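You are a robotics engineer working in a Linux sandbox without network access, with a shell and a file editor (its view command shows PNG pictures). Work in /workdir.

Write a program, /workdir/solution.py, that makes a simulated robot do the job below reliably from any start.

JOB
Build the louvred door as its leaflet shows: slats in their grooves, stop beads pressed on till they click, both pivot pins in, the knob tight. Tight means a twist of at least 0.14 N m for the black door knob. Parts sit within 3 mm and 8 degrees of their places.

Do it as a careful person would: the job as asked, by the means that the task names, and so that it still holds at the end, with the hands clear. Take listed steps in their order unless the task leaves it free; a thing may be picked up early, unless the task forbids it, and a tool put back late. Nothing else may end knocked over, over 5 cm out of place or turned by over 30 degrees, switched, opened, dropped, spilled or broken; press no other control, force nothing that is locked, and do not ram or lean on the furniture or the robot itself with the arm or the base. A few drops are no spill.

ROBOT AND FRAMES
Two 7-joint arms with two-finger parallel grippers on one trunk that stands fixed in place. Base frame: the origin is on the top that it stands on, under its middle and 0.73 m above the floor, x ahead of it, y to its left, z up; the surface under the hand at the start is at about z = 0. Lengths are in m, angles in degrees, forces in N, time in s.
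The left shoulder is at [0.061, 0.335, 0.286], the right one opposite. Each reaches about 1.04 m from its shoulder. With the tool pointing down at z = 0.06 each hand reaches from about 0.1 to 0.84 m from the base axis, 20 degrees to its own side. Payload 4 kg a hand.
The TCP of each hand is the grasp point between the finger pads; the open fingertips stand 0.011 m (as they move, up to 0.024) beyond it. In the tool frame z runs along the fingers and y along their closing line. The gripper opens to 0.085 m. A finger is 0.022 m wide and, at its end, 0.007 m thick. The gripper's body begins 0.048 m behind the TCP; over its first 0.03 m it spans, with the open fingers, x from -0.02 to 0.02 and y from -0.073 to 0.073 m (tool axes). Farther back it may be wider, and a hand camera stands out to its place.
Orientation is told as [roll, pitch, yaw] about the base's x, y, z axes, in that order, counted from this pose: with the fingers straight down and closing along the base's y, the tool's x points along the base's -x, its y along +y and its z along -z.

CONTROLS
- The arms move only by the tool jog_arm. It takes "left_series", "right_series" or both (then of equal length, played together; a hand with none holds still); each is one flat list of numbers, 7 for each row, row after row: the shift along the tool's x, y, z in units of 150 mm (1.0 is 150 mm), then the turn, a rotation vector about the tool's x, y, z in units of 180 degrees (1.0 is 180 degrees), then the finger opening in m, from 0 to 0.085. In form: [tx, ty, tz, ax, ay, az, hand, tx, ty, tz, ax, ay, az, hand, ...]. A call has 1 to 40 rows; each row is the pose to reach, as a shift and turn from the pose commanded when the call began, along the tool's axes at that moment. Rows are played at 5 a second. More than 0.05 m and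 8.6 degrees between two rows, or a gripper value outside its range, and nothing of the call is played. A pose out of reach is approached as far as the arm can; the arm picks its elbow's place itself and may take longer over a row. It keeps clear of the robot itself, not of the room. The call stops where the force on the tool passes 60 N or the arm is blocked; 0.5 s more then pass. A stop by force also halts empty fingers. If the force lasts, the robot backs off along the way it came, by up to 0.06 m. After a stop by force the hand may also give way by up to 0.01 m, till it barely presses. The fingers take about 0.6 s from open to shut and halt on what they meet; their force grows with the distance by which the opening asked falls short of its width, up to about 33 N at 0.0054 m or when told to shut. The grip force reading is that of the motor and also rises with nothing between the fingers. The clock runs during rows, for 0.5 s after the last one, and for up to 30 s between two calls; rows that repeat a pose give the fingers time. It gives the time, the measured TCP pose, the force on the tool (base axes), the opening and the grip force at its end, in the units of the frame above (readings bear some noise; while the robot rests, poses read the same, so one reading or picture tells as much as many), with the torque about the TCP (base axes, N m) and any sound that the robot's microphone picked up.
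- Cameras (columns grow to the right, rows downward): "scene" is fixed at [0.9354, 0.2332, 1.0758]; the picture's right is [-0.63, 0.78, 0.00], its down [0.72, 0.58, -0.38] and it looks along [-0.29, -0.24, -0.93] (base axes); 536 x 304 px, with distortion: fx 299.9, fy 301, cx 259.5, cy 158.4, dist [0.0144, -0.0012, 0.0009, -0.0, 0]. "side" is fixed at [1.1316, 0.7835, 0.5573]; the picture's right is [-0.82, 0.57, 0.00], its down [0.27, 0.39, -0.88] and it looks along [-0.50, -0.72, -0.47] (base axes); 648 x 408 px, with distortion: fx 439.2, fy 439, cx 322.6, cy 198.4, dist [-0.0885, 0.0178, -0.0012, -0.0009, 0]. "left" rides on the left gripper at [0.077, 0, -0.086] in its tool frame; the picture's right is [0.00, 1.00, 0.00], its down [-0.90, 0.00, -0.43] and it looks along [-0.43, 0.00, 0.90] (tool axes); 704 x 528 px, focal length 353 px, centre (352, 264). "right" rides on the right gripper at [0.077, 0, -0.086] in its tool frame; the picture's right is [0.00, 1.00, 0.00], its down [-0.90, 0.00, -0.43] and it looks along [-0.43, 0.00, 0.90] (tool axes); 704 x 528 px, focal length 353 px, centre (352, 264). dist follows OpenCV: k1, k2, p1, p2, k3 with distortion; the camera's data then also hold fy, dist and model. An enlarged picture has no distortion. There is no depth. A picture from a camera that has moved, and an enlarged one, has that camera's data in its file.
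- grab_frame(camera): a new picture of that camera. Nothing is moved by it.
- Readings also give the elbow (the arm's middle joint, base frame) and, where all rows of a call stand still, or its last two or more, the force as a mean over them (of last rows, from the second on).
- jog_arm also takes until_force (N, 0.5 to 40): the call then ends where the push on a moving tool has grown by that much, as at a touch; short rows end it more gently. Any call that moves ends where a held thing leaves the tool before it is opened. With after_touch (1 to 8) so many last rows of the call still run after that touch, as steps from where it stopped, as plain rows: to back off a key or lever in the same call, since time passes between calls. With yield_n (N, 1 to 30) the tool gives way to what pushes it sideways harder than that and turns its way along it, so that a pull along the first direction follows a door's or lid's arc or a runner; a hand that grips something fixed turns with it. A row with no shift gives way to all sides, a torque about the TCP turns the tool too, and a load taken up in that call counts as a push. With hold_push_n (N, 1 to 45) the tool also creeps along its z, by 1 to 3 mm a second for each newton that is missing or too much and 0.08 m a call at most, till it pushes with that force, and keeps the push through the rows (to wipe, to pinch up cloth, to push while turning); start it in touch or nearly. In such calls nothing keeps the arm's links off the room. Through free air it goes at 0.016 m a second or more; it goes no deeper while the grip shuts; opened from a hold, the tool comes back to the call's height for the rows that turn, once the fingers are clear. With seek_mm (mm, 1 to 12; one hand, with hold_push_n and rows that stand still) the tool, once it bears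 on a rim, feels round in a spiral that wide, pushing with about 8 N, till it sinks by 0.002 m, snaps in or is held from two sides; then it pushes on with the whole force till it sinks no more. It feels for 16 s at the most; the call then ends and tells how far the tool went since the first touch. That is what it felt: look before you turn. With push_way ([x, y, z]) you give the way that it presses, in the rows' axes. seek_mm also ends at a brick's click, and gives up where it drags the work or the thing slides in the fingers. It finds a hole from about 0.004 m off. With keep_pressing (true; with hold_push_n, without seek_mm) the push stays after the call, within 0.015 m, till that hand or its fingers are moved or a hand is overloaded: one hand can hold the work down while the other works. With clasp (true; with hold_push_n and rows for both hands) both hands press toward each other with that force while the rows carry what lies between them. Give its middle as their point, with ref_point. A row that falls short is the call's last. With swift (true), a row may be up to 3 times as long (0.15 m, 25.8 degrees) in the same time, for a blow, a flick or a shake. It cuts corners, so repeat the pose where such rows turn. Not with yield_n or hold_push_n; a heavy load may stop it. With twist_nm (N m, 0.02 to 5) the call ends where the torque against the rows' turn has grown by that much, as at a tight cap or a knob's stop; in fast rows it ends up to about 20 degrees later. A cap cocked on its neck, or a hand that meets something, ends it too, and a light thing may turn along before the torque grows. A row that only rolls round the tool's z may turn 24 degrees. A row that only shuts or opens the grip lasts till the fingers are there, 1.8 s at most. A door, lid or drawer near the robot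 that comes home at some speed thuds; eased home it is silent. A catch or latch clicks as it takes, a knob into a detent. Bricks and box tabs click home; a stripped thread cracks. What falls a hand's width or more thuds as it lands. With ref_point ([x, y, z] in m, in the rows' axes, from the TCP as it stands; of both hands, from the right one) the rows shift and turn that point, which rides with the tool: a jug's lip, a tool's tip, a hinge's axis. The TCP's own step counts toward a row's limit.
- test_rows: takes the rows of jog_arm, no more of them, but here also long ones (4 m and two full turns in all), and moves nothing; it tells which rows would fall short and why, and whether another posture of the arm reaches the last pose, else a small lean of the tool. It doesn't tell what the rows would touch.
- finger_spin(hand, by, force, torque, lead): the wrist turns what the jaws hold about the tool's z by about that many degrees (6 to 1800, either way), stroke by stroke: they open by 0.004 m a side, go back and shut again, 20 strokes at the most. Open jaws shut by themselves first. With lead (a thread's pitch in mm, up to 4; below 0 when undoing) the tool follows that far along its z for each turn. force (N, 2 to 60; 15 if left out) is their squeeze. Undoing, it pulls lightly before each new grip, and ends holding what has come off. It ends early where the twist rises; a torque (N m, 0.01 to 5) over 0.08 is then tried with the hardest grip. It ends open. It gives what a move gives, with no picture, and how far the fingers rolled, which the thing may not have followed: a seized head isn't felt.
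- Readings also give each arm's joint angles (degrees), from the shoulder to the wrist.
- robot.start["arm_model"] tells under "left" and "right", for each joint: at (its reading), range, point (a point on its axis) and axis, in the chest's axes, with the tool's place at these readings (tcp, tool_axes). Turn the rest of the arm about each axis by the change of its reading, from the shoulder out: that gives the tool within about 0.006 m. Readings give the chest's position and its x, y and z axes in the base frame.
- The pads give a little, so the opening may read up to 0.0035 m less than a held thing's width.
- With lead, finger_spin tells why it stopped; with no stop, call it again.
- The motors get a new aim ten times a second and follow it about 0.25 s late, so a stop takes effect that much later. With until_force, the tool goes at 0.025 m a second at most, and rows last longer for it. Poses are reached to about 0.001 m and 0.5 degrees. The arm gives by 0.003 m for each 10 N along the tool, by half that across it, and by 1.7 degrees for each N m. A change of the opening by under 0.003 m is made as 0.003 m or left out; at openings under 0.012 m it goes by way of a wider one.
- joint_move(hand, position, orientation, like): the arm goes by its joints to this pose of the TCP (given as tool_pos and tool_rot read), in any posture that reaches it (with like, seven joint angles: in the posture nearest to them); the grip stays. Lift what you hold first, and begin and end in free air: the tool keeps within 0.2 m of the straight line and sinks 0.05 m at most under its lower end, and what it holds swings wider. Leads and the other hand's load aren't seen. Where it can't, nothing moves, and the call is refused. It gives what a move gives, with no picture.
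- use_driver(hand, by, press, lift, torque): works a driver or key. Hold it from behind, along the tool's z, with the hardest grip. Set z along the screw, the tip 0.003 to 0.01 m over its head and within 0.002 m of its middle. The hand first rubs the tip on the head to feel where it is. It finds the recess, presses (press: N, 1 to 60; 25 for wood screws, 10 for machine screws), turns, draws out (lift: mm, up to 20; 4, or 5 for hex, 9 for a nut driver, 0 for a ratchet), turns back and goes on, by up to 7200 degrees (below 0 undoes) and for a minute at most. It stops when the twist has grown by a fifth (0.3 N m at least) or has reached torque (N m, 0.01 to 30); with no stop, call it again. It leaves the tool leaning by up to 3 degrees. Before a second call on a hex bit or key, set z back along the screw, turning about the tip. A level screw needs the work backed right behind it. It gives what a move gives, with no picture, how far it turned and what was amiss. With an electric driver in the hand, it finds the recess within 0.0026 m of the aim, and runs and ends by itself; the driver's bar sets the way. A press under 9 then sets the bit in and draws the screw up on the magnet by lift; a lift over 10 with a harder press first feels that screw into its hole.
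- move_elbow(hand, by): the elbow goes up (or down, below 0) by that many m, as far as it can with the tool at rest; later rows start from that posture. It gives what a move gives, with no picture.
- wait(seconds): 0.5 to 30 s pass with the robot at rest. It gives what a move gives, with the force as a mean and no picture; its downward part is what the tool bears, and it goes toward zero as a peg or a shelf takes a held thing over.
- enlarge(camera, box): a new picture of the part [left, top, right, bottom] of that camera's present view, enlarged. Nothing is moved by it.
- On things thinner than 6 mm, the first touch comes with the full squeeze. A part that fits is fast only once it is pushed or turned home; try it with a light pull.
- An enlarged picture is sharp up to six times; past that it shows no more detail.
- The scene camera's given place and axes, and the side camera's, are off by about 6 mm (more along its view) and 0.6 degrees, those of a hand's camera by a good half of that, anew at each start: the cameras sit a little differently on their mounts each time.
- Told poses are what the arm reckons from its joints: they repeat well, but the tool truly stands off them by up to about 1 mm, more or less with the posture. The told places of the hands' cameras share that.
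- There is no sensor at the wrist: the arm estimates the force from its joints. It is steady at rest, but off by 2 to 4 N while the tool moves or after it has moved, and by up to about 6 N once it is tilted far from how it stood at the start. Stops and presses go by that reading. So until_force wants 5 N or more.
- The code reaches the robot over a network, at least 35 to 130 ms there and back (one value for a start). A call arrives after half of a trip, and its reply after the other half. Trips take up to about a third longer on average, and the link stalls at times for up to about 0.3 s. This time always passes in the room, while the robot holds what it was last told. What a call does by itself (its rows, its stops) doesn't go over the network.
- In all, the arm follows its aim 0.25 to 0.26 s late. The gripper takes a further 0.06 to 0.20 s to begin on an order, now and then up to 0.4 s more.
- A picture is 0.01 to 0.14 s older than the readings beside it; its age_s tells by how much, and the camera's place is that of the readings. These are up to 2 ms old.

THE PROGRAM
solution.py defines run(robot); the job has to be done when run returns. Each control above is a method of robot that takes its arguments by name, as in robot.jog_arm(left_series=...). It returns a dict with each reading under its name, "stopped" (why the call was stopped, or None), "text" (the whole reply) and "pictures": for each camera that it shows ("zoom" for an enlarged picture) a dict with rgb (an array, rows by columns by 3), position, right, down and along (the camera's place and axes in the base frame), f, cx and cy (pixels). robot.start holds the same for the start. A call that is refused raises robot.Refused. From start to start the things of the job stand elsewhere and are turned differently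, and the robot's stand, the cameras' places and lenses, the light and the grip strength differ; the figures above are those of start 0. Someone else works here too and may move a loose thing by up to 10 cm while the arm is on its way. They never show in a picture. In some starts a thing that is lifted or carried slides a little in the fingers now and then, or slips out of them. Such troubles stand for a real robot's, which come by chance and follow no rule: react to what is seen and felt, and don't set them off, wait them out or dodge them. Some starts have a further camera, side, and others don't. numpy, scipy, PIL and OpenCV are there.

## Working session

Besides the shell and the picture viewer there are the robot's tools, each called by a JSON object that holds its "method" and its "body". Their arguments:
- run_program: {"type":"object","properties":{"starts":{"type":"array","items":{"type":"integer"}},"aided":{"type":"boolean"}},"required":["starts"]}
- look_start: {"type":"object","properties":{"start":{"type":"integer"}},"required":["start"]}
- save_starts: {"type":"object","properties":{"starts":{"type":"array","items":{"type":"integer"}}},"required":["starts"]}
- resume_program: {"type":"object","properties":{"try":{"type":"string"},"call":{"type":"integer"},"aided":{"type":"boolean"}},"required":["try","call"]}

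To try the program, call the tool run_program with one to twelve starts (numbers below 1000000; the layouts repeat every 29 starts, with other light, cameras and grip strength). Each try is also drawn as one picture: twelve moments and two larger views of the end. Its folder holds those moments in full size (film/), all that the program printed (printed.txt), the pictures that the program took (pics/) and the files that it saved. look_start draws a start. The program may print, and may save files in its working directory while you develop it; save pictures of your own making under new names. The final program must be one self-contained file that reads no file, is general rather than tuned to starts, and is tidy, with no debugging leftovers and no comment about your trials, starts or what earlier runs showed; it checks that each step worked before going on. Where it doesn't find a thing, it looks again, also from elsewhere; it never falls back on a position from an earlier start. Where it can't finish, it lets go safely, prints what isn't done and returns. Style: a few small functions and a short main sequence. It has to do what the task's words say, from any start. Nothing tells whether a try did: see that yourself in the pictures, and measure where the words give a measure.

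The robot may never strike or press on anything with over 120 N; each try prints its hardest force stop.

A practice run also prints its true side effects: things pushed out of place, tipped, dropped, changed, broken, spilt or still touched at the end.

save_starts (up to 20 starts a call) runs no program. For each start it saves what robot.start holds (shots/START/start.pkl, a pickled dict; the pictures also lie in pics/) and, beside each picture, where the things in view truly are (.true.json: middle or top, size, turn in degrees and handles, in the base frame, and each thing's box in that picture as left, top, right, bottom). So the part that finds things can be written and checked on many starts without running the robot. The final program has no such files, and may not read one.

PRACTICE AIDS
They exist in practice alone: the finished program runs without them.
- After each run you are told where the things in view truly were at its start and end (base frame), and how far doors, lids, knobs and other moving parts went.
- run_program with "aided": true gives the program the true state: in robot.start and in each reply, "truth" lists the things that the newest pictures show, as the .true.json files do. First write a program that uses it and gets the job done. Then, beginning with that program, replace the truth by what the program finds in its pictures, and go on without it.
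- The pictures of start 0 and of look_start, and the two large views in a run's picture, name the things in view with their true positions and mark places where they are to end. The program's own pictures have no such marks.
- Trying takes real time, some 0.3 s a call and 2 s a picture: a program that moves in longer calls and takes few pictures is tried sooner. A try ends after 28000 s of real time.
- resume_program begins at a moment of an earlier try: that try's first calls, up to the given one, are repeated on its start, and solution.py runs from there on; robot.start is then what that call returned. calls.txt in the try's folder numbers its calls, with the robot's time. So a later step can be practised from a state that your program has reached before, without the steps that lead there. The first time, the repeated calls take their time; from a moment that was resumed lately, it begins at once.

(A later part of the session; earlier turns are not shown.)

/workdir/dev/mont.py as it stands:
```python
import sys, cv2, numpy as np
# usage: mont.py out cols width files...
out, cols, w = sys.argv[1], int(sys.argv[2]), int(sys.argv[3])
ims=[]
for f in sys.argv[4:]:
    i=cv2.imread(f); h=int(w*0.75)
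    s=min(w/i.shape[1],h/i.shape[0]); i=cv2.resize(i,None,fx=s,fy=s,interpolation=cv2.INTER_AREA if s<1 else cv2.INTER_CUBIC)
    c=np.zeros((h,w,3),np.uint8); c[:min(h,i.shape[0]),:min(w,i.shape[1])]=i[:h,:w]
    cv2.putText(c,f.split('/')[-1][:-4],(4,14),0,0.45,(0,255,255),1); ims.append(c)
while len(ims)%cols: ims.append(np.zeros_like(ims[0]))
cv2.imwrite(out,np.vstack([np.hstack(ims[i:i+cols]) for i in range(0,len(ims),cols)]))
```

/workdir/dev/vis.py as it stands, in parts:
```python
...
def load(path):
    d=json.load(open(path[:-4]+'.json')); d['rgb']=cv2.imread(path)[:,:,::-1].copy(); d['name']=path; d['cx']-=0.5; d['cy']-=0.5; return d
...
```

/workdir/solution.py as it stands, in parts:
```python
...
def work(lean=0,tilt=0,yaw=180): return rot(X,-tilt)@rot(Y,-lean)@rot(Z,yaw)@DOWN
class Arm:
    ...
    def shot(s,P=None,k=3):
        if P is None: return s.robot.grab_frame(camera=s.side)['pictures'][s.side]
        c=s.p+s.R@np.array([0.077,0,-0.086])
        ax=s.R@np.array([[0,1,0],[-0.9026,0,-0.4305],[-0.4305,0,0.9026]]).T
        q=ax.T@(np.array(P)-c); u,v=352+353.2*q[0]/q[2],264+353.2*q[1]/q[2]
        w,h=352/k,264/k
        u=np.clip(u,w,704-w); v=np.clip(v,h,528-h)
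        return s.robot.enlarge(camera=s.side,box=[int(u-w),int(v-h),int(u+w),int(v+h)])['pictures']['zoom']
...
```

{"method": "run_program", "body": {"starts": [0], "aided": true}}

```text
start 0: the program ran to its end; ended at 94 s after 77 calls; force stops 0; side effects: none; picture: runs/006_start0/film.png
truly, at the start (base frame, m): white louvre slat middle [0.555, -0.196, 0.028], turned 180.0 degrees; white louvre slat middle [0.555, -0.226, 0.028], turned 180.0 degrees; white louvre slat middle [0.555, -0.256, 0.028], turned 180.0 degrees; white louvre slat middle [0.555, -0.286, 0.028], turned 180.0 degrees; white louvre slat middle [0.555, -0.316, 0.028], turned 180.0 degrees; white louvre slat middle [0.555, -0.346, 0.028], turned 180.0 degrees; white louvre slat middle [0.555, 0.316, 0.028], turned 180.0 degrees; white louvre slat middle [0.555, 0.346, 0.028], turned 180.0 degrees; white louvre slat middle [0.555, 0.376, 0.028], turned 180.0 degrees; white louvre slat middle [0.555, 0.406, 0.028], turned 180.0 degrees; white louvre slat middle [0.555, 0.436, 0.028], turned 180.0 degrees; white louvre slat middle [0.555, 0.466, 0.028], turned 180.0 degrees; pivot pin middle [0.691, -0.274, 0.029], turned 0.0 degrees; pivot pin middle [0.691, 0.394, 0.029], turned 180.0 degrees; green stop bead middle [0.765, -0.26, 0.025], turned 90.0 degrees; green stop bead middle [0.765, -0.065, 0.025], turned 90.0 degrees
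truly, at the end (base frame, m): white louvre slat middle [0.555, -0.196, 0.028], turned -175.0 degrees; white louvre slat middle [0.555, -0.226, 0.028], turned -175.0 degrees; white louvre slat middle [0.555, -0.256, 0.028], turned -175.0 degrees; white louvre slat middle [0.555, -0.286, 0.028], turned -175.0 degrees; white louvre slat middle [0.555, -0.316, 0.028], turned -175.0 degrees; white louvre slat middle [0.555, -0.346, 0.028], turned -175.0 degrees; white louvre slat middle [0.586, 0.096, 0.043], turned 90.0 degrees; white louvre slat middle [0.585, 0.12, 0.043], turned 90.0 degrees; white louvre slat middle [0.589, 0.141, 0.04], turned 105.0 degrees; white louvre slat middle [0.59, 0.171, 0.048], turned 123.0 degrees; white louvre slat middle [0.585, 0.192, 0.043], turned 90.0 degrees; white louvre slat middle [0.585, 0.216, 0.043], turned 90.0 degrees; pivot pin middle [0.691, -0.274, 0.029], turned 0.0 degrees; pivot pin middle [0.691, 0.394, 0.029], turned 180.0 degrees; green stop bead middle [0.765, -0.26, 0.025], turned 90.0 degrees; green stop bead middle [0.765, -0.065, 0.025], turned 90.0 degrees
72.3 tip [0.5852 0.2246 0.0855] err [-0.7  0.1  0.5] [-0.1  0.1  0.2] None F [2.6, -1.8, 2.0] w 0.0061 31.1 J [-21.6, 49.5, -18.5, 86.6, -29.1, 55.4, 27.2]
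left 73.1 tip [0.5862 0.2245 0.0852] err [0.  0.  0.5] [-0.1  0.1  0.2] None F [3.2, 0.3, 3.0] w 0.0061 31.1 J [-21.6, 49.6, -18.5, 86.4, -29.1, 55.4, 27.2]
left 74.9 tip [0.5862 0.2106 0.0678] err [ 0.  -0.3  0.4] [-0.1  0.1  0.2] None F [1.7, -0.5, 2.9] w 0.0061 31.5 J [-20.4, 51.2, -18.9, 87.3, -29.6, 52.5, 27.6]
left 76.7 tip [0.5862 0.2108 0.0678] err [ 0.  -0.1  0.4] [-0.   0.1  0.2] None F [1.6, -0.4, 3.1] w 0.0109 0.1 J [-20.4, 51.2, -18.8, 87.3, -29.6, 52.5, 27.6]
left 77.5 tip [0.5864 0.2356 0.0993] err [ 0.2  0.2 -0. ] [-0.   0.1  0.3] None F [0.8, -0.4, 1.5] w 0.0109 0.1 J [-22.5, 48.4, -18.3, 85.5, -28.6, 57.8, 26.8]
left 80.5 tip [0.5549 0.4656 0.0632] err [-0.7 -0.2  0.2] [-0.09 -0.2   0.05] None F [0.4, -0.6, 2.5] w 0.0179 0.0 J [-40.0, 35.6, -23.6, 122.9, -22.7, -4.5, 46.8]
left 82.1 tip [0.5551 0.466  0.0383] err [-0.4  0.2  0.3] [-0.09 -0.2   0.05] None F [0.4, -0.5, 2.6] w 0.0179 0.1 J [-40.8, 39.9, -24.9, 123.5, -21.3, -9.2, 46.8]
left 83.2 tip [0.5551 0.4659 0.0383] err [-0.4  0.1  0.3] [-0.09 -0.2   0.05] None F [0.4, -0.5, 2.9] w 0.0061 31.8 J [-40.8, 39.9, -24.9, 123.5, -21.3, -9.2, 46.8]
left 85.8 tip [0.5847 0.2492 0.0866] err [-0.8 -0.4 -0.3] [-0.13 -0.04 -0.12] None F [2.2, -1.6, 2.7] w 0.0061 31.9 J [-52.3, 56.9, -56.8, 120.0, -40.0, -2.4, 51.2]
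[ 0.0775 -0.0003 -0.086 ] [-0.4299 -0.0003  0.9029] [0.0005 1.     0.0006]
left 86.7 tip [0.5861 0.2504 0.0875] err [-0.1  0.3  0.5] [-0.04 -0.01 -0.09] None F [2.0, -1.4, 2.8] w 0.0061 31.4 J [-52.2, 56.6, -56.5, 119.7, -40.1, -2.0, 51.2]
left 87.5 tip [0.5851 0.2495 0.0865] err [-0.5  0.1  0.1] [-0.13 -0.04 -0.12] None F [3.0, -1.3, 2.8] w 0.0061 31.2 J [-52.2, 56.9, -56.7, 119.9, -40.0, -2.3, 51.2]
left 89.0 tip [0.5854 0.2376 0.0718] err [-0.2 -0.4 -0. ] [-0.13 -0.04 -0.12] None F [2.8, -0.6, 4.7] w 0.0061 30.8 J [-51.0, 60.4, -57.9, 120.5, -38.8, -6.7, 51.3]
left 90.4 tip [0.5854 0.2378 0.0718] err [-0.2 -0.2 -0. ] [-0.13 -0.04 -0.12] None F [2.8, -0.5, 4.8] w 0.0109 0.1 J [-51.0, 60.4, -57.9, 120.5, -38.8, -6.7, 51.3]
left 91.2 tip [0.5855 0.2616 0.1043] err [ 0.1 -0.8  0.9] [-0.13 -0.04 -0.12] None F [3.3, -0.4, 3.1] w 0.0109 0.1 J [-53.3, 52.8, -55.1, 118.9, -40.2, 2.9, 50.0]
left 93.5 tip [0.5505 0.2002 0.2002] err [0.5 0.2 0.2] [0.  0.  0.3] None F [0.6, 1.5, -0.8] w 0.0109 0.0 J [13.7, 30.6, -1.5, 80.6, 0.8, 68.7, -15.7]
```

```bash
cd /workdir; head -75 runs/006_start0/printed.txt | cut -c1-190 | sed 's/ J \[.*//' ; P=runs/006_start0/pics; python3 dev/mont.py m.png 4 440 $(ls $P/*.png | tail -n +5)
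```

```text
right 1.6 tip [ 0.4505 -0.4007  0.3293] err [ 0.5 -0.8 -0.7] [0.3 0.1 0. ] None F [-0.5, -0.3, -0.8] w 0.0851 0.1
left 7.0 tip [0.5546 0.2998 0.1996] err [-0.3 -0.1 -0.4] [-0.2  0.2  0.3] None F [-0.9, -0.4, 1.2] w 0.0851 0.0
left 8.9 tip [0.555  0.3158 0.0584] err [-0.5  0.  -0.6] [-0.1 -0.   0.1] None F [1.2, -0.8, 2.2] w 0.0179 0.0
[0.555  0.3158 0.0587]
[0.555  0.3158 0.0587]
[0.555  0.3158 0.0587]
[ 0.0775 -0.0006 -0.0863] [-0.4294  0.0001  0.9031] [-0.      1.     -0.0001]
left 13.8 tip [0.5548 0.3155 0.034 ] err [-0.7 -0.3  0. ] [-0.1 -0.   0.1] None F [2.8, 0.5, 2.7] w 0.0179 0.1
left 15.0 tip [0.5548 0.3155 0.0341] err [-0.7 -0.3  0.1] [-0.1 -0.1  0.1] None F [2.8, 0.6, 3.2] w 0.0061 31.3
time: 15.0
left_tool_pos: [0.5548, 0.3155, 0.0584]
left_tool_rot: [0.1, 0.1, -179.9]
left_force: [2.8, 0.6, 3.2]
left_mean force: [2.73, 0.56, 2.86]
left_torque: [-0.05, 0.34, 0.08]
left_width: 0.0061
left_finger_force: 31.3
left_joint angles: [7.5, 42.0, 9.6, 95.5, -9.5, 43.2, 6.6]
left_elbow: [0.3409, 0.298, 0.598]
right_tool_pos: [0.4497, -0.3994, 0.354]
right_tool_rot: [0.0, -0.1, -0.1]
right_force: [-0.3, -0.1, -0.8]
right_mean force: [-0.29, -0.05, -0.79]
right_torque: [0.03, -0.17, 0.05]
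right_width: 0.0851
right_finger_force: 0.1
right_joint angles: [-57.8, 26.3, -74.5, 83.4, 25.4, 89.1, 164.5]
right_elbow: [0.148, -0.4889, 0.666]
left joints allow a turn about the tool's z of: [230.0, -220.0]
chest position: [-0.0, 0.0, 0.2859]
chest axes: [[1.0, 0.0, 0.0], [0.0, 1.0, 0.0], [0.0, 0.0, 1.0]] ['stopped', 'text', 'time', 'left_tool_pos', 'left_tool_rot', 'left_force', 'left_mean force', 'left_torque', 'left_width', 'l
left 17.6 tip [0.5851 0.1284 0.0836] err [-0.4  0.4  0. ] [0.1 0.1 0.1] None F [0.6, -0.9, 3.2] w 0.0061 31.4
[ 0.0775 -0.0005 -0.0861] [-0.4299  0.0005  0.9029] [ 0.0005  1.0001 -0.0004]
left 18.5 tip [0.5858 0.1274 0.0834] err [-0.1 -0.1 -0.2] [0.1 0.1 0.1] None F [0.6, 0.6, 2.3] w 0.0061 30.9
left 19.3 tip [0.5852 0.1284 0.0842] err [-0.4  0.4  0.4] [0.1 0.1 0.1] None F [-0.2, 0.7, 1.4] w 0.0061 31.5
left 20.8 tip [0.5858 0.1153 0.0683] err [ 0.2 -0.4  0.2] [ 0.1  0.1 -0. ] None F [2.0, 2.2, -0.3] w 0.0061 31.5
time: 20.8
left_tool_pos: [0.5858, 0.1302, 0.0875]
left_tool_rot: [37.9, -0.1, -180.0]
left_force: [2.0, 2.2, -0.3]
left_torque: [-0.26, 0.12, -0.17]
left_width: 0.0061
left_finger_force: 31.5
left_joint angles: [-6.3, 49.4, -12.0, 89.1, -40.0, 48.6, 27.1]
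left_elbow: [0.376, 0.37, 0.561]
right_tool_pos: [0.4497, -0.3994, 0.354]
right_tool_rot: [0.0, -0.1, -0.1]
right_force: [-0.4, -0.1, -0.8]
right_torque: [0.03, -0.19, 0.06]
right_width: 0.0851
right_finger_force: 0.0
right_joint angles: [-57.8, 26.3, -74.5, 83.4, 25.4, 89.1, 164.5]
right_elbow: [0.148, -0.4889, 0.666]
left joints allow a turn about the tool's z of: [220.0, -220.0]
chest position: [-0.0, 0.0, 0.2859]
chest axes: [[1.0, 0.0, 0.0], [0.0, 1.0, 0.0], [0.0, 0.0, 1.0]] ['stopped', 'text', 'time', 'left_tool_pos', 'left_tool_rot', 'left_force', 'left_torque', 'left_width', 'left_finger_force', 
left 22.4 tip [0.5857 0.1153 0.0683] err [ 0.1 -0.3  0.1] [-0.   0.1  0. ] None F [1.9, 2.5, -0.5] w 0.0109 0.1
left 23.2 tip [0.5848 0.1401 0.1004] err [-0.9  0.1  0.7] [0.1 0.  0.1] None F [3.7, -0.3, 2.6] w 0.0109 0.1
left 25.6 tip [0.5553 0.3457 0.0591] err [-0.2 -0.   0.1] [-0.3 -0.   0.2] None F [3.2, 0.4, 0.3] w 0.0179 0.1
left 27.2 tip [0.555  0.3461 0.034 ] err [-0.5  0.4  0. ] [-0.3 -0.   0.2] None F [-0.6, -0.7, 2.2] w 0.0179 0.1
left 28.2 tip [0.555  0.3461 0.034 ] err [-0.5  0.4  0. ] [-0.3 -0.   0.2] None F [-0.6, -0.7, 2.4] w 0.0061 31.4
left 30.8 tip [0.5854 0.1523 0.0833] err [-0.2  0.5 -0.3] [ 0.1 -0.1  0.1] None F [3.7, 0.4, 3.3] w 0.0061 31.2
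[ 0.0772 -0.0004 -0.0863] [-0.4294  0.0003  0.903 ] [ 0.0007  1.     -0.    ]
left 31.6 tip [0.5858 0.1515 0.084 ] err [0.1 0.2 0.1] [ 0.1 -0.1  0.1] None F [2.9, 0.2, 3.0] w 0.0061 31.9
left 32.4 tip [0.5859 0.1514 0.0831] err [ 0.4 -0.2 -0.4] [ 0.1 -0.1  0.1] None F [2.4, -0.4, 2.5] w 0.0061 31.4
left 34.0 tip [0.5847 0.1391 0.0675] err [-0.8 -0.2 -0.3] [ 0.1 -0.1  0.1] None F [3.6, -1.3, 3.3] w 0.0061 31.9
left 35.4 tip [0.5852 0.1394 0.0678] err [-0.3  0.1  0. ] [ 0.1 -0.1  0.1] None F [2.7, -1.0, 2.9] w 0.0109 0.1
left 36.1 tip [0.5846 0.1645 0.0992] err [-0.7  0.4 -0.1] [ 0.1 -0.1  0.1] None F [2.9, -2.3, 0.2] w 0.0109 0.0
left 38.8 tip [0.5548 0.3759 0.0612] err [-0.6  0.1  0.2] [ 0.   0.1 -0.1] None F [2.6, 0.5, 2.2] w 0.0179 0.1
left 40.4 tip [0.5547 0.3757 0.0357] err [-0.7  0.  -0.3] [-0.1   0.2  -0.13] None F [0.6, 0.2, 3.2] w 0.0179 0.1
left 41.4 tip [0.5548 0.3757 0.0357] err [-0.6  0.  -0.3] [-0.1   0.2  -0.13] None F [0.6, 0.2, 3.4] w 0.0061 31.6
left 43.9 tip [0.585  0.1771 0.0853] err [-0.6  0.2  0.1] [-0.03 -0.04  0.23] None F [1.8, -1.6, 3.6] w 0.0061 32.2
[ 0.0775 -0.0005 -0.0862] [-0.4297 -0.0002  0.903 ] [0.0006 1.     0.0005]
left 44.8 tip [0.5856 0.1763 0.0855] err [-0.6 -0.4  0.4] [-0.03 -0.04  0.23] None F [1.5, -1.0, 4.0] w 0.0061 30.9
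left 45.6 tip [0.5863 0.1772 0.0854] err [ 0.2 -0.1  0.6] [-0.03 -0.04  0.23] None F [2.2, -1.9, 4.6] w 0.0061 31.0
```

View /workdir/m.png

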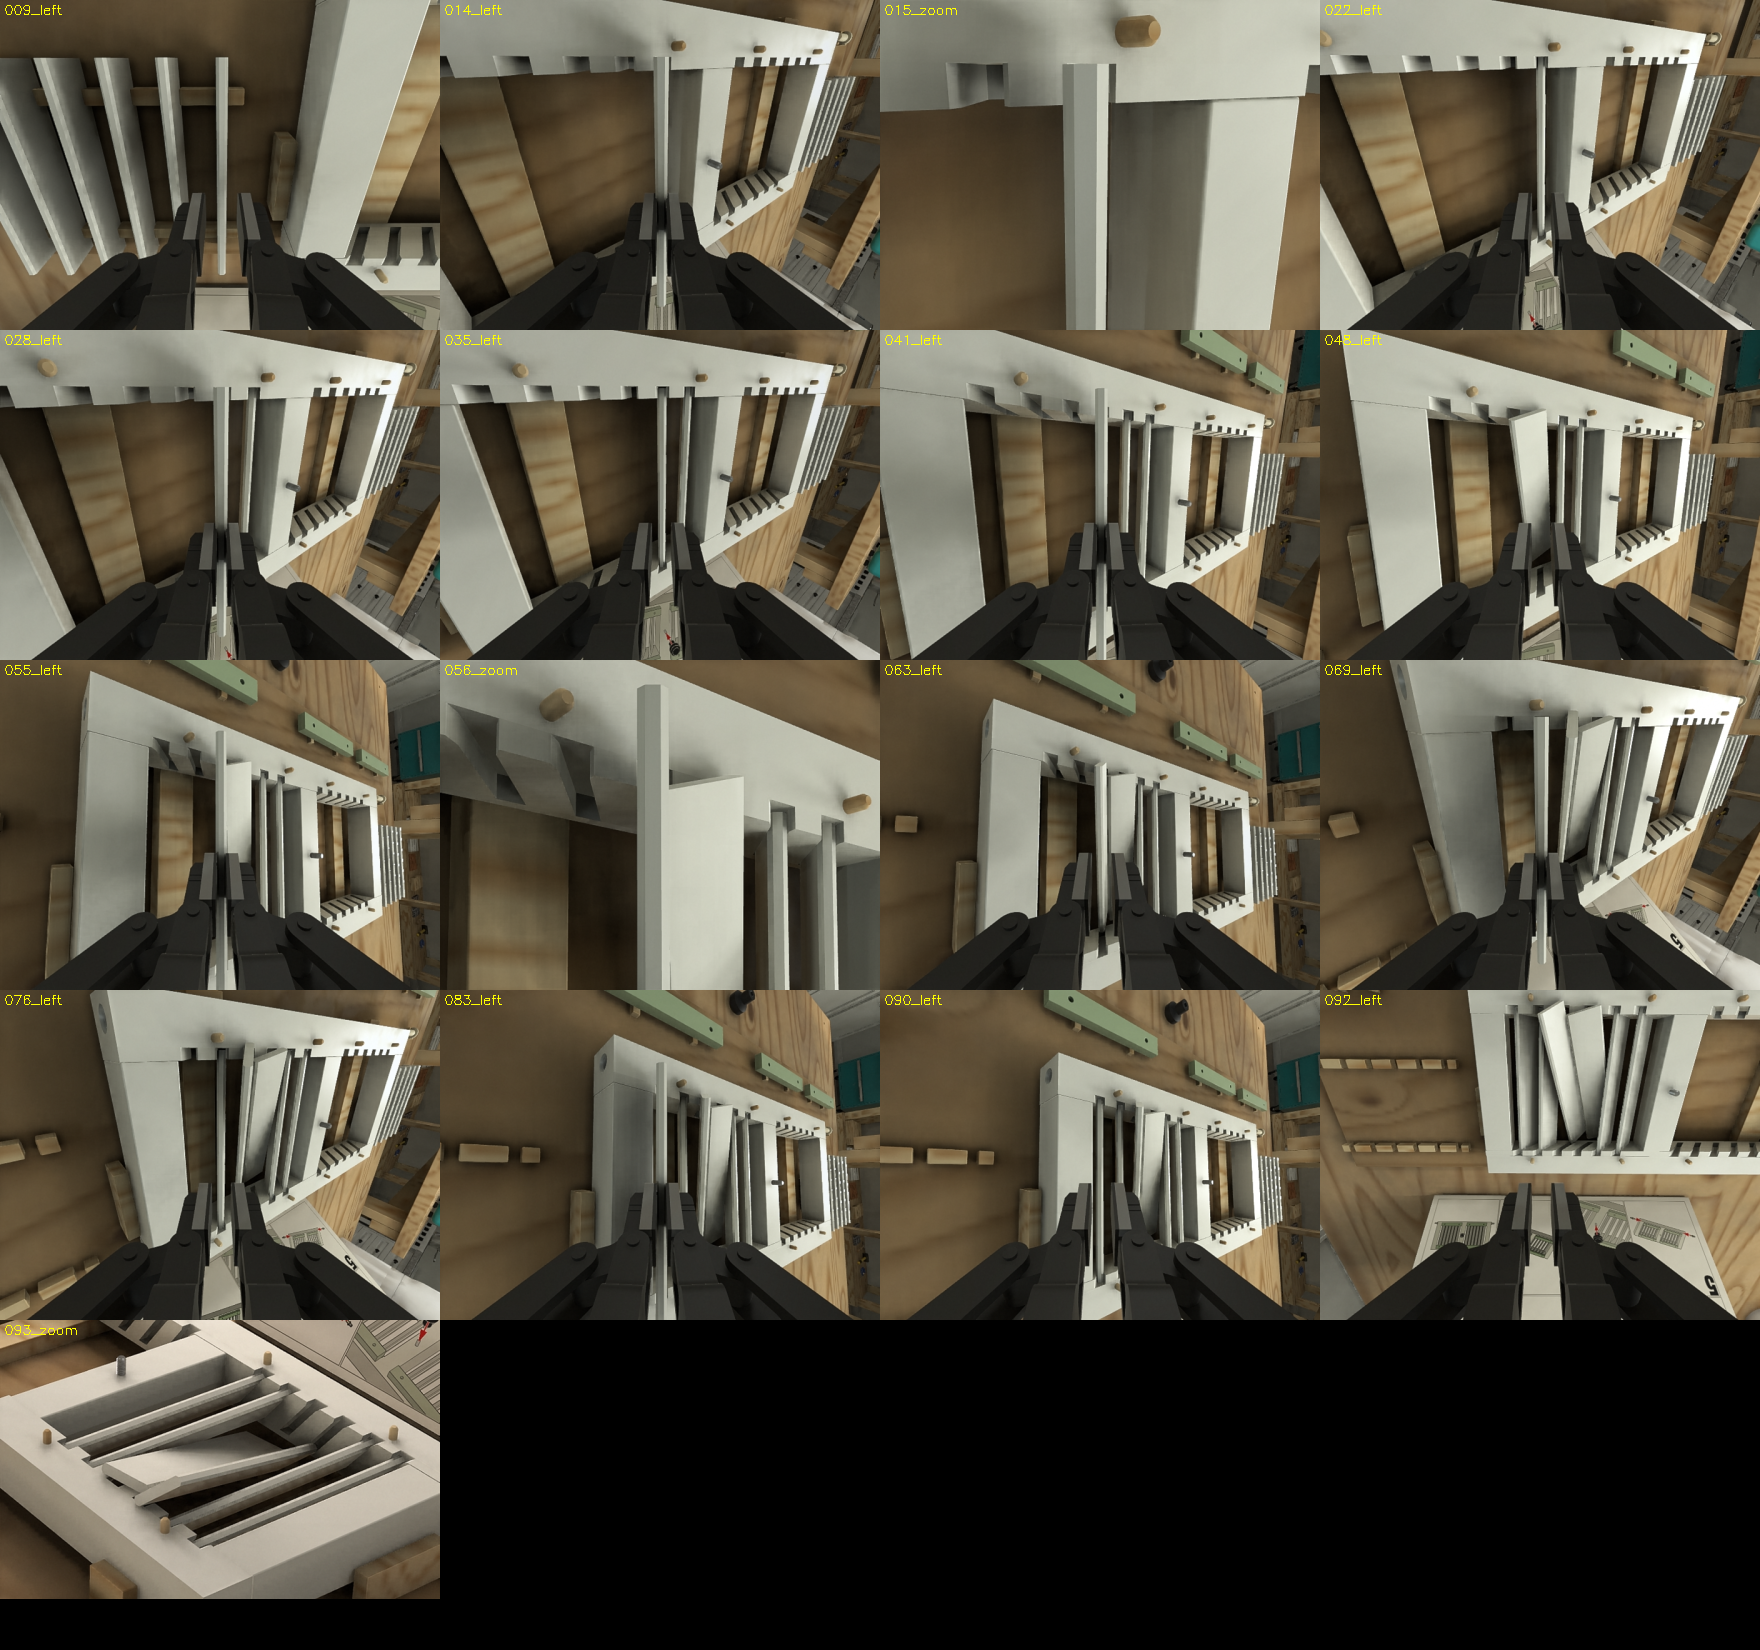

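```bash
cd /workdir
cat > dev/p1_core.py <<'EOF'
"""Builds the louvred door: slats, stop beads, pivot pins and knob, in the leaflet's order.

Lengths are in mm and angles in degrees. A pose is a 4 x 4 matrix. A hand's pose is that of
the point between its shut fingertips. Parts are found by fitting their outlines to pictures.
"""
from itertools import product

import cv2
import numpy as np
from numpy.linalg import inv, norm
from scipy.ndimage import map_coordinates
from scipy.optimize import least_squares
from scipy.spatial.transform import Rotation

X, Y, Z = np.eye(3)


class Trouble(Exception):
    """A step did not work."""


# ---------------------------------------------------------------- poses

def shift(x=0.0, y=0.0, z=0.0):
    pose = np.eye(4)
    pose[:3, 3] = x, y, z
    return pose


def turn(axis, angle=1.0):
    pose = np.eye(4)
    pose[:3, :3] = Rotation.from_rotvec(np.multiply(axis, angle), degrees=True).as_matrix()
    return pose


def nudge(six):
    """The pose of a shift and a rotation vector."""
    return shift(*six[:3]) @ turn(six[3:6])


def as_six(pose):
    return np.r_[pose[:3, 3], Rotation.from_matrix(pose[:3, :3]).as_rotvec(degrees=True)]


def apply(pose, points):
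    return np.asarray(points, float) @ pose[:3, :3].T + pose[:3, 3]


def at_height(pose, z):
    return shift(z=z - pose[2, 3]) @ pose


def down(yaw):
    """Fingers straight down; at yaw 0 they close along y with the camera on the near side."""
    return turn(Z, yaw) @ turn(Y, 180)


# ---------------------------------------------------------------- shapes, as lists of convex pieces

def box(xs, ys, zs):
    return np.array(list(product(xs, ys, zs)), float)


def lathe(*rings):
    """A round piece about z, from (radius, z) pairs."""
    angles = np.linspace(0, 2 * np.pi, 24, endpoint=False)
    return np.array([(r * np.cos(a), r * np.sin(a), z) for r, z in rings for a in angles])


def gripper_shape(opening):
    pieces = []
    for s in (-1, 1):
        pad = opening / 2
        pieces.append(np.vstack([box((-11, 11), (s * pad, s * (pad + 8)), [0]),
                                 box((-12, 12), (s * pad, s * (pad + 14)), [-38])]))
        pieces.append(np.vstack([box((-14, 14), (s * pad, s * (pad + 31)), [-38]),
                                 box((-20, 20), (s * min(pad, 8), s * 70), [-85])]))
    return pieces


# The door's axes: origin under its middle at table height, y along the stiles.
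DOOR_TOP = 60
STILE_CUTS = np.linspace(-208, 208, 9)
DOOR = ([box((s * 71, s * 103), ys, (26, DOOR_TOP))
         for s in (-1, 1) for ys in zip(STILE_CUTS, STILE_CUTS[1:])]
        + [box((-71, 71), (y - 16, y + 16), (26, DOOR_TOP)) for y in (-192, 0, 192)])
BAY_Y = 96
GROOVE_TILT, GROOVE_PITCH = 38, 23.86
SLAT = [np.vstack([box((-77, 77), (-3, 3), (-14.5, 14.5)), box((-77, 77), (-1.5, 1.5), (-16, 16))])]
BEAD = [box((-12, 12), (-78, 78), (-5.5, 5.5))]
# The pin's z runs from the face of its collar to the tip of its plug.
PIN = [lathe((5, 0), (5, 22.5), (3.8, 24)), lathe((9, -4), (9, 0)), lathe((5, -4), (5, -21), (4, -22))]
# The knob's z runs from the face of its stem to its crown.
KNOB = [lathe((9, 0), (9, 14)), lathe((9, 14), (16, 18.5), (16, 28), (12, 32))]


# ---------------------------------------------------------------- pictures

class View:
    """A picture with its camera. `mount` corrects the told place of a hand's camera."""

    def __init__(self, picture, mount=np.eye(4), blockers=()):
        self.rgb = cv2.GaussianBlur(np.asarray(picture["rgb"], np.float32), (0, 0), 0.7)
        axes = np.array([picture[k] for k in ("right", "down", "along")], float).T
        self.told = shift(*np.multiply(picture["position"], 1000))
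        self.told[:3, :3] = Rotation.from_matrix(axes).as_matrix()
        self.pose = self.told @ mount
        self.focal = np.array([picture["f"], picture.get("fy", picture["f"])])
        self.centre = np.array([picture["cx"], picture["cy"]]) - 0.5
        self.dist = np.array(picture.get("dist", np.zeros(5)), float)
        self.size = np.array(self.rgb.shape[1::-1])
        self.blockers = list(blockers)

    def project(self, points):
        """Pixels of points; NaN for those behind the camera."""
        q = apply(inv(self.pose), points)
        xy = q[..., :2] / np.where(q[..., 2:] > 5, q[..., 2:], np.nan)
        k1, k2, _, _, k3 = self.dist
        r2 = np.minimum((xy ** 2).sum(-1, keepdims=True), 2.0)
        return xy * (1 + r2 * (k1 + r2 * (k2 + r2 * k3))) * self.focal + self.centre

    def colours(self, pixels):
        at = np.nan_to_num(np.moveaxis(pixels[..., ::-1], -1, 0), nan=-1.0)
        return np.stack([map_coordinates(self.rgb[..., c], at, order=1) for c in range(3)], -1)

    def shows(self, pixels, hidden_by=(), margin=2.0):
        """Which pixels lie in the picture, clear of the fingers and of further pieces."""
        clear = ((pixels > margin) & (pixels < self.size - 1 - margin)).all(-1)
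        for piece in self.blockers + list(hidden_by):
            clear &= ~within(self.project(piece), pixels, margin)
        return clear


def hull(pixels):
    """Indices of the hull's corners, with each side's unit outward normal."""
    order = cv2.convexHull(pixels.astype(np.float32), returnPoints=False)[:, 0]
    sides = pixels[np.roll(order, -1)] - pixels[order]
    return order, sides[:, ::-1] * (1, -1) / (norm(sides, axis=1, keepdims=True) + 1e-9)


def within(corners, pixels, margin=0.0):
    corners = corners[np.isfinite(corners[:, 0])]
    if len(corners) < 3:
        return np.zeros(pixels.shape[:-1], bool)
    order, normals = hull(corners)
    return (pixels @ normals.T - (corners[order] * normals).sum(1) < margin).all(-1)


def outline(view, shape, pose, spacing, hidden_by=()):
    """Points of a shape on its visible outline, and the outward normals in the picture."""
    corners = [view.project(apply(pose, piece)) for piece in shape]
    points, normals = [np.zeros((0, 3))], [np.zeros((0, 2))]
    for piece, pixels in zip(shape, corners):
        if np.isfinite(pixels).all():
            order, outward = hull(pixels)
            for a, b, normal in zip(order, np.roll(order, -1), outward):
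                count = int(np.clip(np.ceil(norm(pixels[b] - pixels[a]) / spacing), 1, 120))
                points.append(piece[a] + np.outer((np.arange(count) + 0.5) / count, piece[b] - piece[a]))
                normals.append(np.tile(normal, (count, 1)))
    points, normals = np.vstack(points), np.vstack(normals)
    pixels = view.project(apply(pose, points))
    keep = view.shows(pixels, hidden_by, 3.0)
    for others in corners:
        keep &= ~within(others, pixels + 2 * normals)
    return points[keep], normals[keep]


def whiteness(rgb):
    return rgb[..., 2]


def greenness(rgb):
    return 3 * (rgb[..., 1] - rgb[..., 0])


def darkness(rgb):
    return -rgb[..., 0]


def edge_offsets(view, pixels, normals, reach, tint):
    """How far along each normal the tint falls most steeply (any change of colour if tint is None)."""
    steps = np.arange(-reach - 1, reach + 1.01, 0.5)
    line = pixels[:, None] + steps[:, None] * normals[:, None]
    aside = normals[:, None, ::-1] * (1, -1)
    rgb = sum(view.colours(line + k * aside) for k in (-1, 0, 1)) / 3
    fall = tint(rgb[:, :-2]) - tint(rgb[:, 2:]) if tint else np.abs(rgb[:, :-2] - rgb[:, 2:]).max(-1)
    steps = steps[1:-1]
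    middle = fall[:, 1:-1]
    peaks = (middle >= fall[:, :-2]) & (middle > fall[:, 2:]) & (middle > 3.5)
    score = peaks * np.sqrt(np.abs(middle)) * np.exp(-0.5 * (steps[1:-1] / reach) ** 2)
    best, rows = score.argmax(1) + 1, np.arange(len(pixels))
    a, b, c = (fall[rows, best + k] for k in (-1, 0, 1))
    offsets = steps[best] + 0.25 * (a - c) / np.minimum(a - 2 * b + c, -1e-6)
    return np.where(score.max(1) > 0, offsets, np.nan)


def fit(views, shape, place, spread, reaches, tint, spacing=8, hidden_by=()):
    """Finds the numbers for which the shape at place(numbers) fits the edges in the views.

    `spread` is how large each number may be, `reaches` the search widths in pixels, round by
    round. Returns the numbers and the share of the outline that lies on an edge.
    """
    spread = np.array(spread, float)
    numbers = np.zeros(len(spread))
    for reach in reaches:
        pose, seen, total = place(numbers), [], 0
        for view in views:
            points, normals = outline(view, shape, pose, spacing, hidden_by)
            pixels = view.project(apply(pose, points))
            offsets = edge_offsets(view, pixels, normals, reach, tint) if len(points) else np.zeros(0)
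            found = np.isfinite(offsets)
            seen.append((view, points[found], normals[found], ((pixels * normals).sum(1) + offsets)[found]))
            total += len(points)

        def gaps(scaled):
            pose = place(scaled * spread)
            return np.nan_to_num(np.concatenate([(view.project(apply(pose, points)) * normals).sum(1) - goal
                                                 for view, points, normals, goal in seen]))

        def costs(scaled):
            gap = gaps(scaled) / max(0.4, reach / 4)
            return np.r_[np.sign(gap) * np.sqrt(np.log1p(gap ** 2)), scaled]

        scaled = least_squares(costs, numbers / spread, max_nfev=12).x
        numbers = scaled * spread
    return numbers, (np.abs(gaps(scaled)) < max(1.0, reaches[-1] / 2.5)).sum() / max(total, 12)


def locate(views, shape, guess, spread, reaches, tint, **options):
    """The pose of a shape near a guess (`spread`: six numbers in its own axes), and the fit's share."""
    numbers, share = fit(views, shape, lambda six: guess @ nudge(six), spread, reaches, tint, **options)
    return guess @ nudge(numbers), share


def plan_view(view, origin, z, xs, ys):
    """The picture laid out on a level plane; rows run along x. Also tells what is in view."""
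    pixels = view.project(apply(origin, box(xs, ys, [z]))).reshape(len(xs), len(ys), 2)
    return view.colours(pixels), view.shows(pixels)


# ---------------------------------------------------------------- hands

FINGERTIP = shift(z=24.3)
LENS = shift(76.9, 0, -110.4) @ turn(Y, -25.46) @ turn(Z, 90)
WRIST, ARM_REACH = 333.8, 715
OPEN = 85


class Hand:
    """One arm with its gripper and camera. `sign` is 1 on the left and -1 on the right."""

    def __init__(self, robot, side):
        self.robot, self.side, self.sign = robot, side, 1 if side == "left" else -1
        chest = np.array(robot.start["chest axes"]).T
        joint = robot.start["arm_model"][side]["point"][1]
        self.shoulder = 1000 * (robot.start["chest position"] + chest @ joint)
        self.mount, self.bias, self.grip = np.eye(4), np.zeros(3), OPEN
        self.read(robot.start)

    def read(self, reply):
        self.reply = reply
        told = shift(*np.multiply(reply[self.side + "_tool_pos"], 1000))
        roll, pitch, yaw = reply[self.side + "_tool_rot"]
        self.told = told @ turn(Z, yaw) @ turn(Y, pitch) @ turn(X, roll) @ down(0) @ FINGERTIP
        self.opening = 1000 * reply[self.side + "_width"]
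        self.force = np.array(reply[self.side + "_force"])
        return reply

    @property
    def pose(self):
        return shift(*self.bias) @ self.told

    def reaches(self, pose):
        return norm(apply(pose, -WRIST * Z) - self.shoulder) < ARM_REACH

    def move(self, *way, step=45, **options):
        """Goes through poses. A number in the way sets the opening, None waits for a row."""
        rows, last = [], self.pose @ inv(FINGERTIP)
        base = last
        for goal in way:
            if np.ndim(goal) == 0:
                self.grip = self.grip if goal is None else goal
                rows.append((last, self.grip))
                continue
            six = as_six(inv(last) @ goal @ inv(FINGERTIP))
            count = max(1, int(np.ceil(max(norm(six[:3]) / step, norm(six[3:]) / 8))))
            rows += [(last @ nudge(six * (i + 1) / count), self.grip) for i in range(count)]
            last = rows[-1][0]
        for first in range(0, len(rows), 40):
            series = [np.r_[as_six(inv(base) @ pose) / np.repeat([150, 180], 3), grip / 1000]
                      for pose, grip in rows[first:first + 40]]
            base = rows[first:first + 40][-1][0]
            reply = self.robot.jog_arm(**{self.side + "_series": np.ravel(series).tolist()}, **options)
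            if self.read(reply)["stopped"]:
                break
        return self.reply

    def go(self, *way, **options):
        """A move through free air, which has to arrive."""
        goal = [pose for pose in way if np.ndim(pose)][-1]
        for _ in range(3):
            if self.move(*way, **options)["stopped"]:
                raise Trouble(f"the {self.side} hand was stopped: {self.reply['stopped']}")
            miss = as_six(inv(goal) @ self.pose)
            if norm(miss[:3]) < 2.5 and norm(miss[3:]) < 1.2:
                return
            way = [goal]
        raise Trouble(f"the {self.side} hand fell short of its goal")

    def look(self, points=None, zoom=2.0):
        """A picture of the hand's camera, enlarged round the given points if there are any."""
        if points is None:
            picture = self.robot.grab_frame(camera=self.side)["pictures"][self.side]
        else:
            whole = self.robot.start["pictures"][self.side]
            size = np.array(np.shape(whole["rgb"])[1::-1])
            q = apply(inv(self.pose @ LENS @ self.mount), np.atleast_2d(points))
            pixels = q[:, :2] / q[:, 2:] * whole["f"] + (whole["cx"], whole["cy"])
            half = size / zoom / 2
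            middle = np.clip((pixels.min(0) + pixels.max(0)) / 2, half, size - half)
            frame = [int(v) for v in np.r_[middle - half, middle + half]]
            picture = self.robot.enlarge(camera=self.side, box=frame)["pictures"]["zoom"]
        view = View(picture, self.mount)
        self.bias = (view.told @ inv(LENS) - self.told)[:3, 3]
        view.blockers = [apply(self.pose, piece) for piece in gripper_shape(self.opening)]
        return view


# ---------------------------------------------------------------- finding the door

def spot_door(view):
    """The best match of the white frame in a picture of the whole table: (score, pose)."""
    xs, ys = np.arange(250, 950, 4.0), np.arange(-560, 560, 4.0)
    local = box(np.arange(-124, 125, 4), np.arange(-228, 229, 4), [0])
    x, y = np.abs(local[:, :2].T)
    frame = (x < 103) & (y < 208) & ((x > 71) | (y > 176) | (y < 16))
    matches = []
    for yaw in range(-30, 31, 3):
        rgb, _ = plan_view(view, turn(Z, yaw), DOOR_TOP, xs, ys)
        scores = cv2.matchTemplate(whiteness(rgb), frame.reshape(63, -1).astype(np.float32), cv2.TM_CCOEFF_NORMED)
        i, j = np.unravel_index(scores.argmax(), scores.shape)
        matches.append((scores[i, j], turn(Z, yaw) @ shift(xs[i] + 124, ys[j] + 228)))
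    return max(matches, key=lambda match: match[0])


def find_door(robot):
    for camera in robot.start["pictures"]:
        score, door = spot_door(View(robot.grab_frame(camera=camera)["pictures"][camera]))
        if score > 0.55:
            return door
    raise Trouble("the door frame is not to be seen")


def calibrate(hand, door):
    """Views the bare frame from several sides to learn where it lies and how the camera sits."""
    s, views = hand.sign, []
    for pose in (shift(10, s * 100, 200) @ down(0),
                 shift(0, s * 130, 170) @ down(s * 90),
                 shift(0, s * 100, 170) @ down(180),
                 shift(0, s * 100, 130) @ turn(Y, -25) @ down(180),
                 shift(0, s * 110, 130) @ turn(X, -s * 35) @ down(180)):
        hand.go(at_height(door @ pose, max(hand.pose[2, 3], pose[2, 3])), door @ pose)
        views.append(hand.look())
    door, _ = locate(views, DOOR, door, (20, 20, 1, 0.1, 0.1, 4), (30, 20, 12), whiteness, spacing=20)

    def place(numbers):
        for view in views:
            view.pose = view.told @ nudge(numbers[6:])
        return door @ nudge(numbers)

    spread = (5, 5, 0.5, 0.05, 0.05, 1) + (4, 4, 6, 0.5, 0.5, 0.5)
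    numbers, share = fit(views, DOOR, place, spread, (12, 6, 3, 2), whiteness, spacing=12)
    if share < 0.5:
        raise Trouble(f"the {hand.side} camera does not see the frame clearly")
    hand.mount, hand.door = nudge(numbers[6:]), door @ nudge(numbers)
EOF
cat > dev/t1.py <<'EOF'
import sys,glob,pickle,json,time; sys.path.insert(0,'/workdir/dev')
from p1_core import *
np.set_printoptions(precision=2,suppress=True,linewidth=160)
from vis import load
def L(f):
    d=load(f); d['cx']+=.5; d['cy']+=.5; return d
if __name__=='__main__':
    for s in range(29):
        d=pickle.load(open(f'/workdir/shots/{s}/start.pkl','rb'))
        t=json.load(open(f'/workdir/shots/{s}/pics/000_scene.true.json'))['things']
        pin=[a['centre'] for a in t if a['name']=='pivot pin']; true=np.mean(pin,0)[:2]*1000-[106,0]
        o=[]
        for c in d['pictures']:
            sc,door=spot_door(View(d['pictures'][c])); o.append(f"{c} {sc:.2f} {np.r_[door[:2,3]-true,as_six(door)[5]].round()}")
        print(s,true,*o,d['pictures']['scene']['model'],d['pictures']['scene']['dist'][0])
EOF
time python3 dev/t1.py
```

```text
0 [585.  60.] scene 0.87 [9. 4. 0.] right 0.57 [1. 0. 0.] left 0.76 [1. 0. 0.] side 0.79 [-3.  0.  0.] radial 0.0144
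1 [535.  10.] scene 0.87 [ 3. 14.  0.] right 1.00 [ 82. 309.  30.] left 0.80 [-5. -2.  0.] side 0.71 [ 3. -6.  0.] radial 0.0144
2 [585.  10.] scene 0.86 [5. 6. 0.] right 0.76 [-3. -2.  0.] left 0.77 [-7.  2.  0.] side 0.77 [ 9. -2.  0.] radial 0.0144
3 [585. -40.] scene 0.86 [5. 0. 0.] right 0.99 [ 64. 535.  30.] left 0.64 [1. 4. 0.] side 0.67 [ 13. -20.   0.] radial 0.0144
4 [535. 110.] scene 0.84 [3. 2. 0.] right 0.85 [-98. 457.  30.] left 0.73 [-5.  2.  0.] side 0.74 [-5.  2.  0.] radial 0.0144
5 [585. -40.] scene 0.84 [1. 4. 0.] right 0.80 [-196.  454.   27.] left 0.84 [-3.  0.  0.] side 0.71 [  9. -24.   0.] radial 0.0144
6 [635. -40.] scene 0.85 [-1.  8.  0.] right 1.00 [-24. 387.  27.] left 0.65 [-9.  4.  0.] side 0.75 [-9. -4.  0.] radial 0.0144
7 [535. 110.] scene 0.87 [ 3. 10.  0.] right 0.57 [-246.  271.   27.] left 0.74 [-1. -6.  0.] side 0.76 [19.  6.  0.] radial 0.0144
8 [585.  10.] scene 0.84 [ 5. -2.  0.] right 0.57 [-96. 322.  24.] left 0.75 [1. 6. 0.] side 0.73 [ 5. -6.  0.] radial 0.0144
9 [485. -90.] scene 0.87 [-3.  2.  0.] right 0.80 [-20. 280.  24.] left 0.83 [-3. -2.  0.] side 0.76 [ 5. -6.  0.] radial 0.0144
10 [585. -90.] scene 0.87 [ 5. -6.  0.] right 0.85 [-46. 517.  27.] left 0.80 [ 1. -2.  0.] side 0.76 [1. 2. 0.] radial 0.0144
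11 [585. 110.] scene 0.87 [ 5. -6.  0.] right 0.80 [-173.  320.   27.] left 0.70 [1. 2. 0.] side 0.83 [-7. -2.  0.] radial 0.0144
12 [635.  10.] scene 0.84 [ 7. -6.  0.] right 0.80 [-162.  319.   30.] left 0.69 [ 3. -6.  0.] side 0.78 [  7. -22.   0.] radial 0.0144
13 [535. -40.] scene 0.86 [19.  8.  0.] right 0.85 [ 19. 385.  27.] left 0.75 [-1.  8.  0.] side 0.74 [-1. -8.  0.] radial 0.0144
14 [535.  60.] scene 0.85 [  7. -20.   0.] right 0.80 [-32. 421.  27.] left 0.85 [ 3. -4.  0.] side 0.75 [31. 24.  0.] radial 0.0144
15 [535.  60.] scene 0.84 [ 3. -8.  0.] right 0.57 [-207.  309.   24.] left 0.82 [-1.  0.  0.] side 0.71 [-1. -4.  0.] radial 0.0144
16 [635.  10.] scene 0.85 [ 3. -6.  0.] right 0.85 [-99. 466.  30.] left 0.67 [  3. -10.   0.] side 0.76 [  7. -18.   0.] radial 0.0144
17 [585. -40.] scene 0.88 [-3.  0.  0.] right 1.00 [  9. 319.  30.] left 0.69 [-7.  8.  0.] side 0.74 [17.  8.  0.] radial 0.0144
18 [585.  10.] scene 0.84 [-3.  2.  0.] right 0.57 [-143.  324.   30.] left 0.72 [-7. -2.  0.] side 0.79 [ 1. -2.  0.] radial 0.0144
19 [585.  10.] scene 0.87 [-15.  -2.   0.] right 0.85 [ -0. 461.  30.] left 0.73 [ 1. -2.  0.] side 0.69 [1. 2. 0.] radial 0.0144
20 [585.  10.] scene 0.86 [-3.  2.  0.] right 0.85 [ 45. 405.  27.] left 0.74 [-3. -6.  0.] side 0.76 [ 1. -6.  0.] radial 0.0144
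21 [585. -40.] scene 0.80 [13.  4.  0.] right 1.00 [138. 300.  27.] left 0.84 [-3. -4.  0.] side 0.71 [-3.  8.  0.] radial 0.0144
22 [585.  10.] scene 0.85 [ 17. -10.   0.] right 0.85 [ 29. 395.  30.] left 0.75 [5. 2. 0.] side 0.77 [ 5. -6.  0.] radial 0.0144
23 [585. 110.] scene 0.87 [ 9. -6.  0.] right 0.57 [-179.  318.   30.] left 0.69 [-3.  2.  0.] side 0.76 [-3.  2.  0.] radial 0.0144
24 [535.  10.] scene 0.87 [ 3. -2.  0.] right 0.85 [ 10. 346.  30.] left 0.83 [ 3. -6.  0.] side 0.76 [-5. -6.  0.] radial 0.0144
25 [585.  10.] scene 0.85 [-3.  6.  0.] right 0.85 [ 32. 406.  30.] left 0.72 [-3. -2.  0.] side 0.76 [ 9. 18.  0.] radial 0.0144
26 [585.  10.] scene 0.82 [-15.  -6.   0.] right 0.75 [ 1. -2.  0.] left 0.76 [ 1. -6.  0.] side 0.70 [-7. -6.  0.] radial 0.0144
27 [585.  60.] scene 0.85 [ -7. -16.   0.] right 0.85 [ 51. 336.  27.] left 0.74 [-7.  0.  0.] side 0.79 [  1. -12.   0.] radial 0.0144
28 [535.  10.] scene 0.83 [11. -2.  0.] right 0.80 [-209.  285.   30.] left 0.81 [-5.  2.  0.] side 0.74 [ 7. 10.  0.] radial 0.0144
real	0m48.267s
user	0m47.668s
sys	0m0.591s
```

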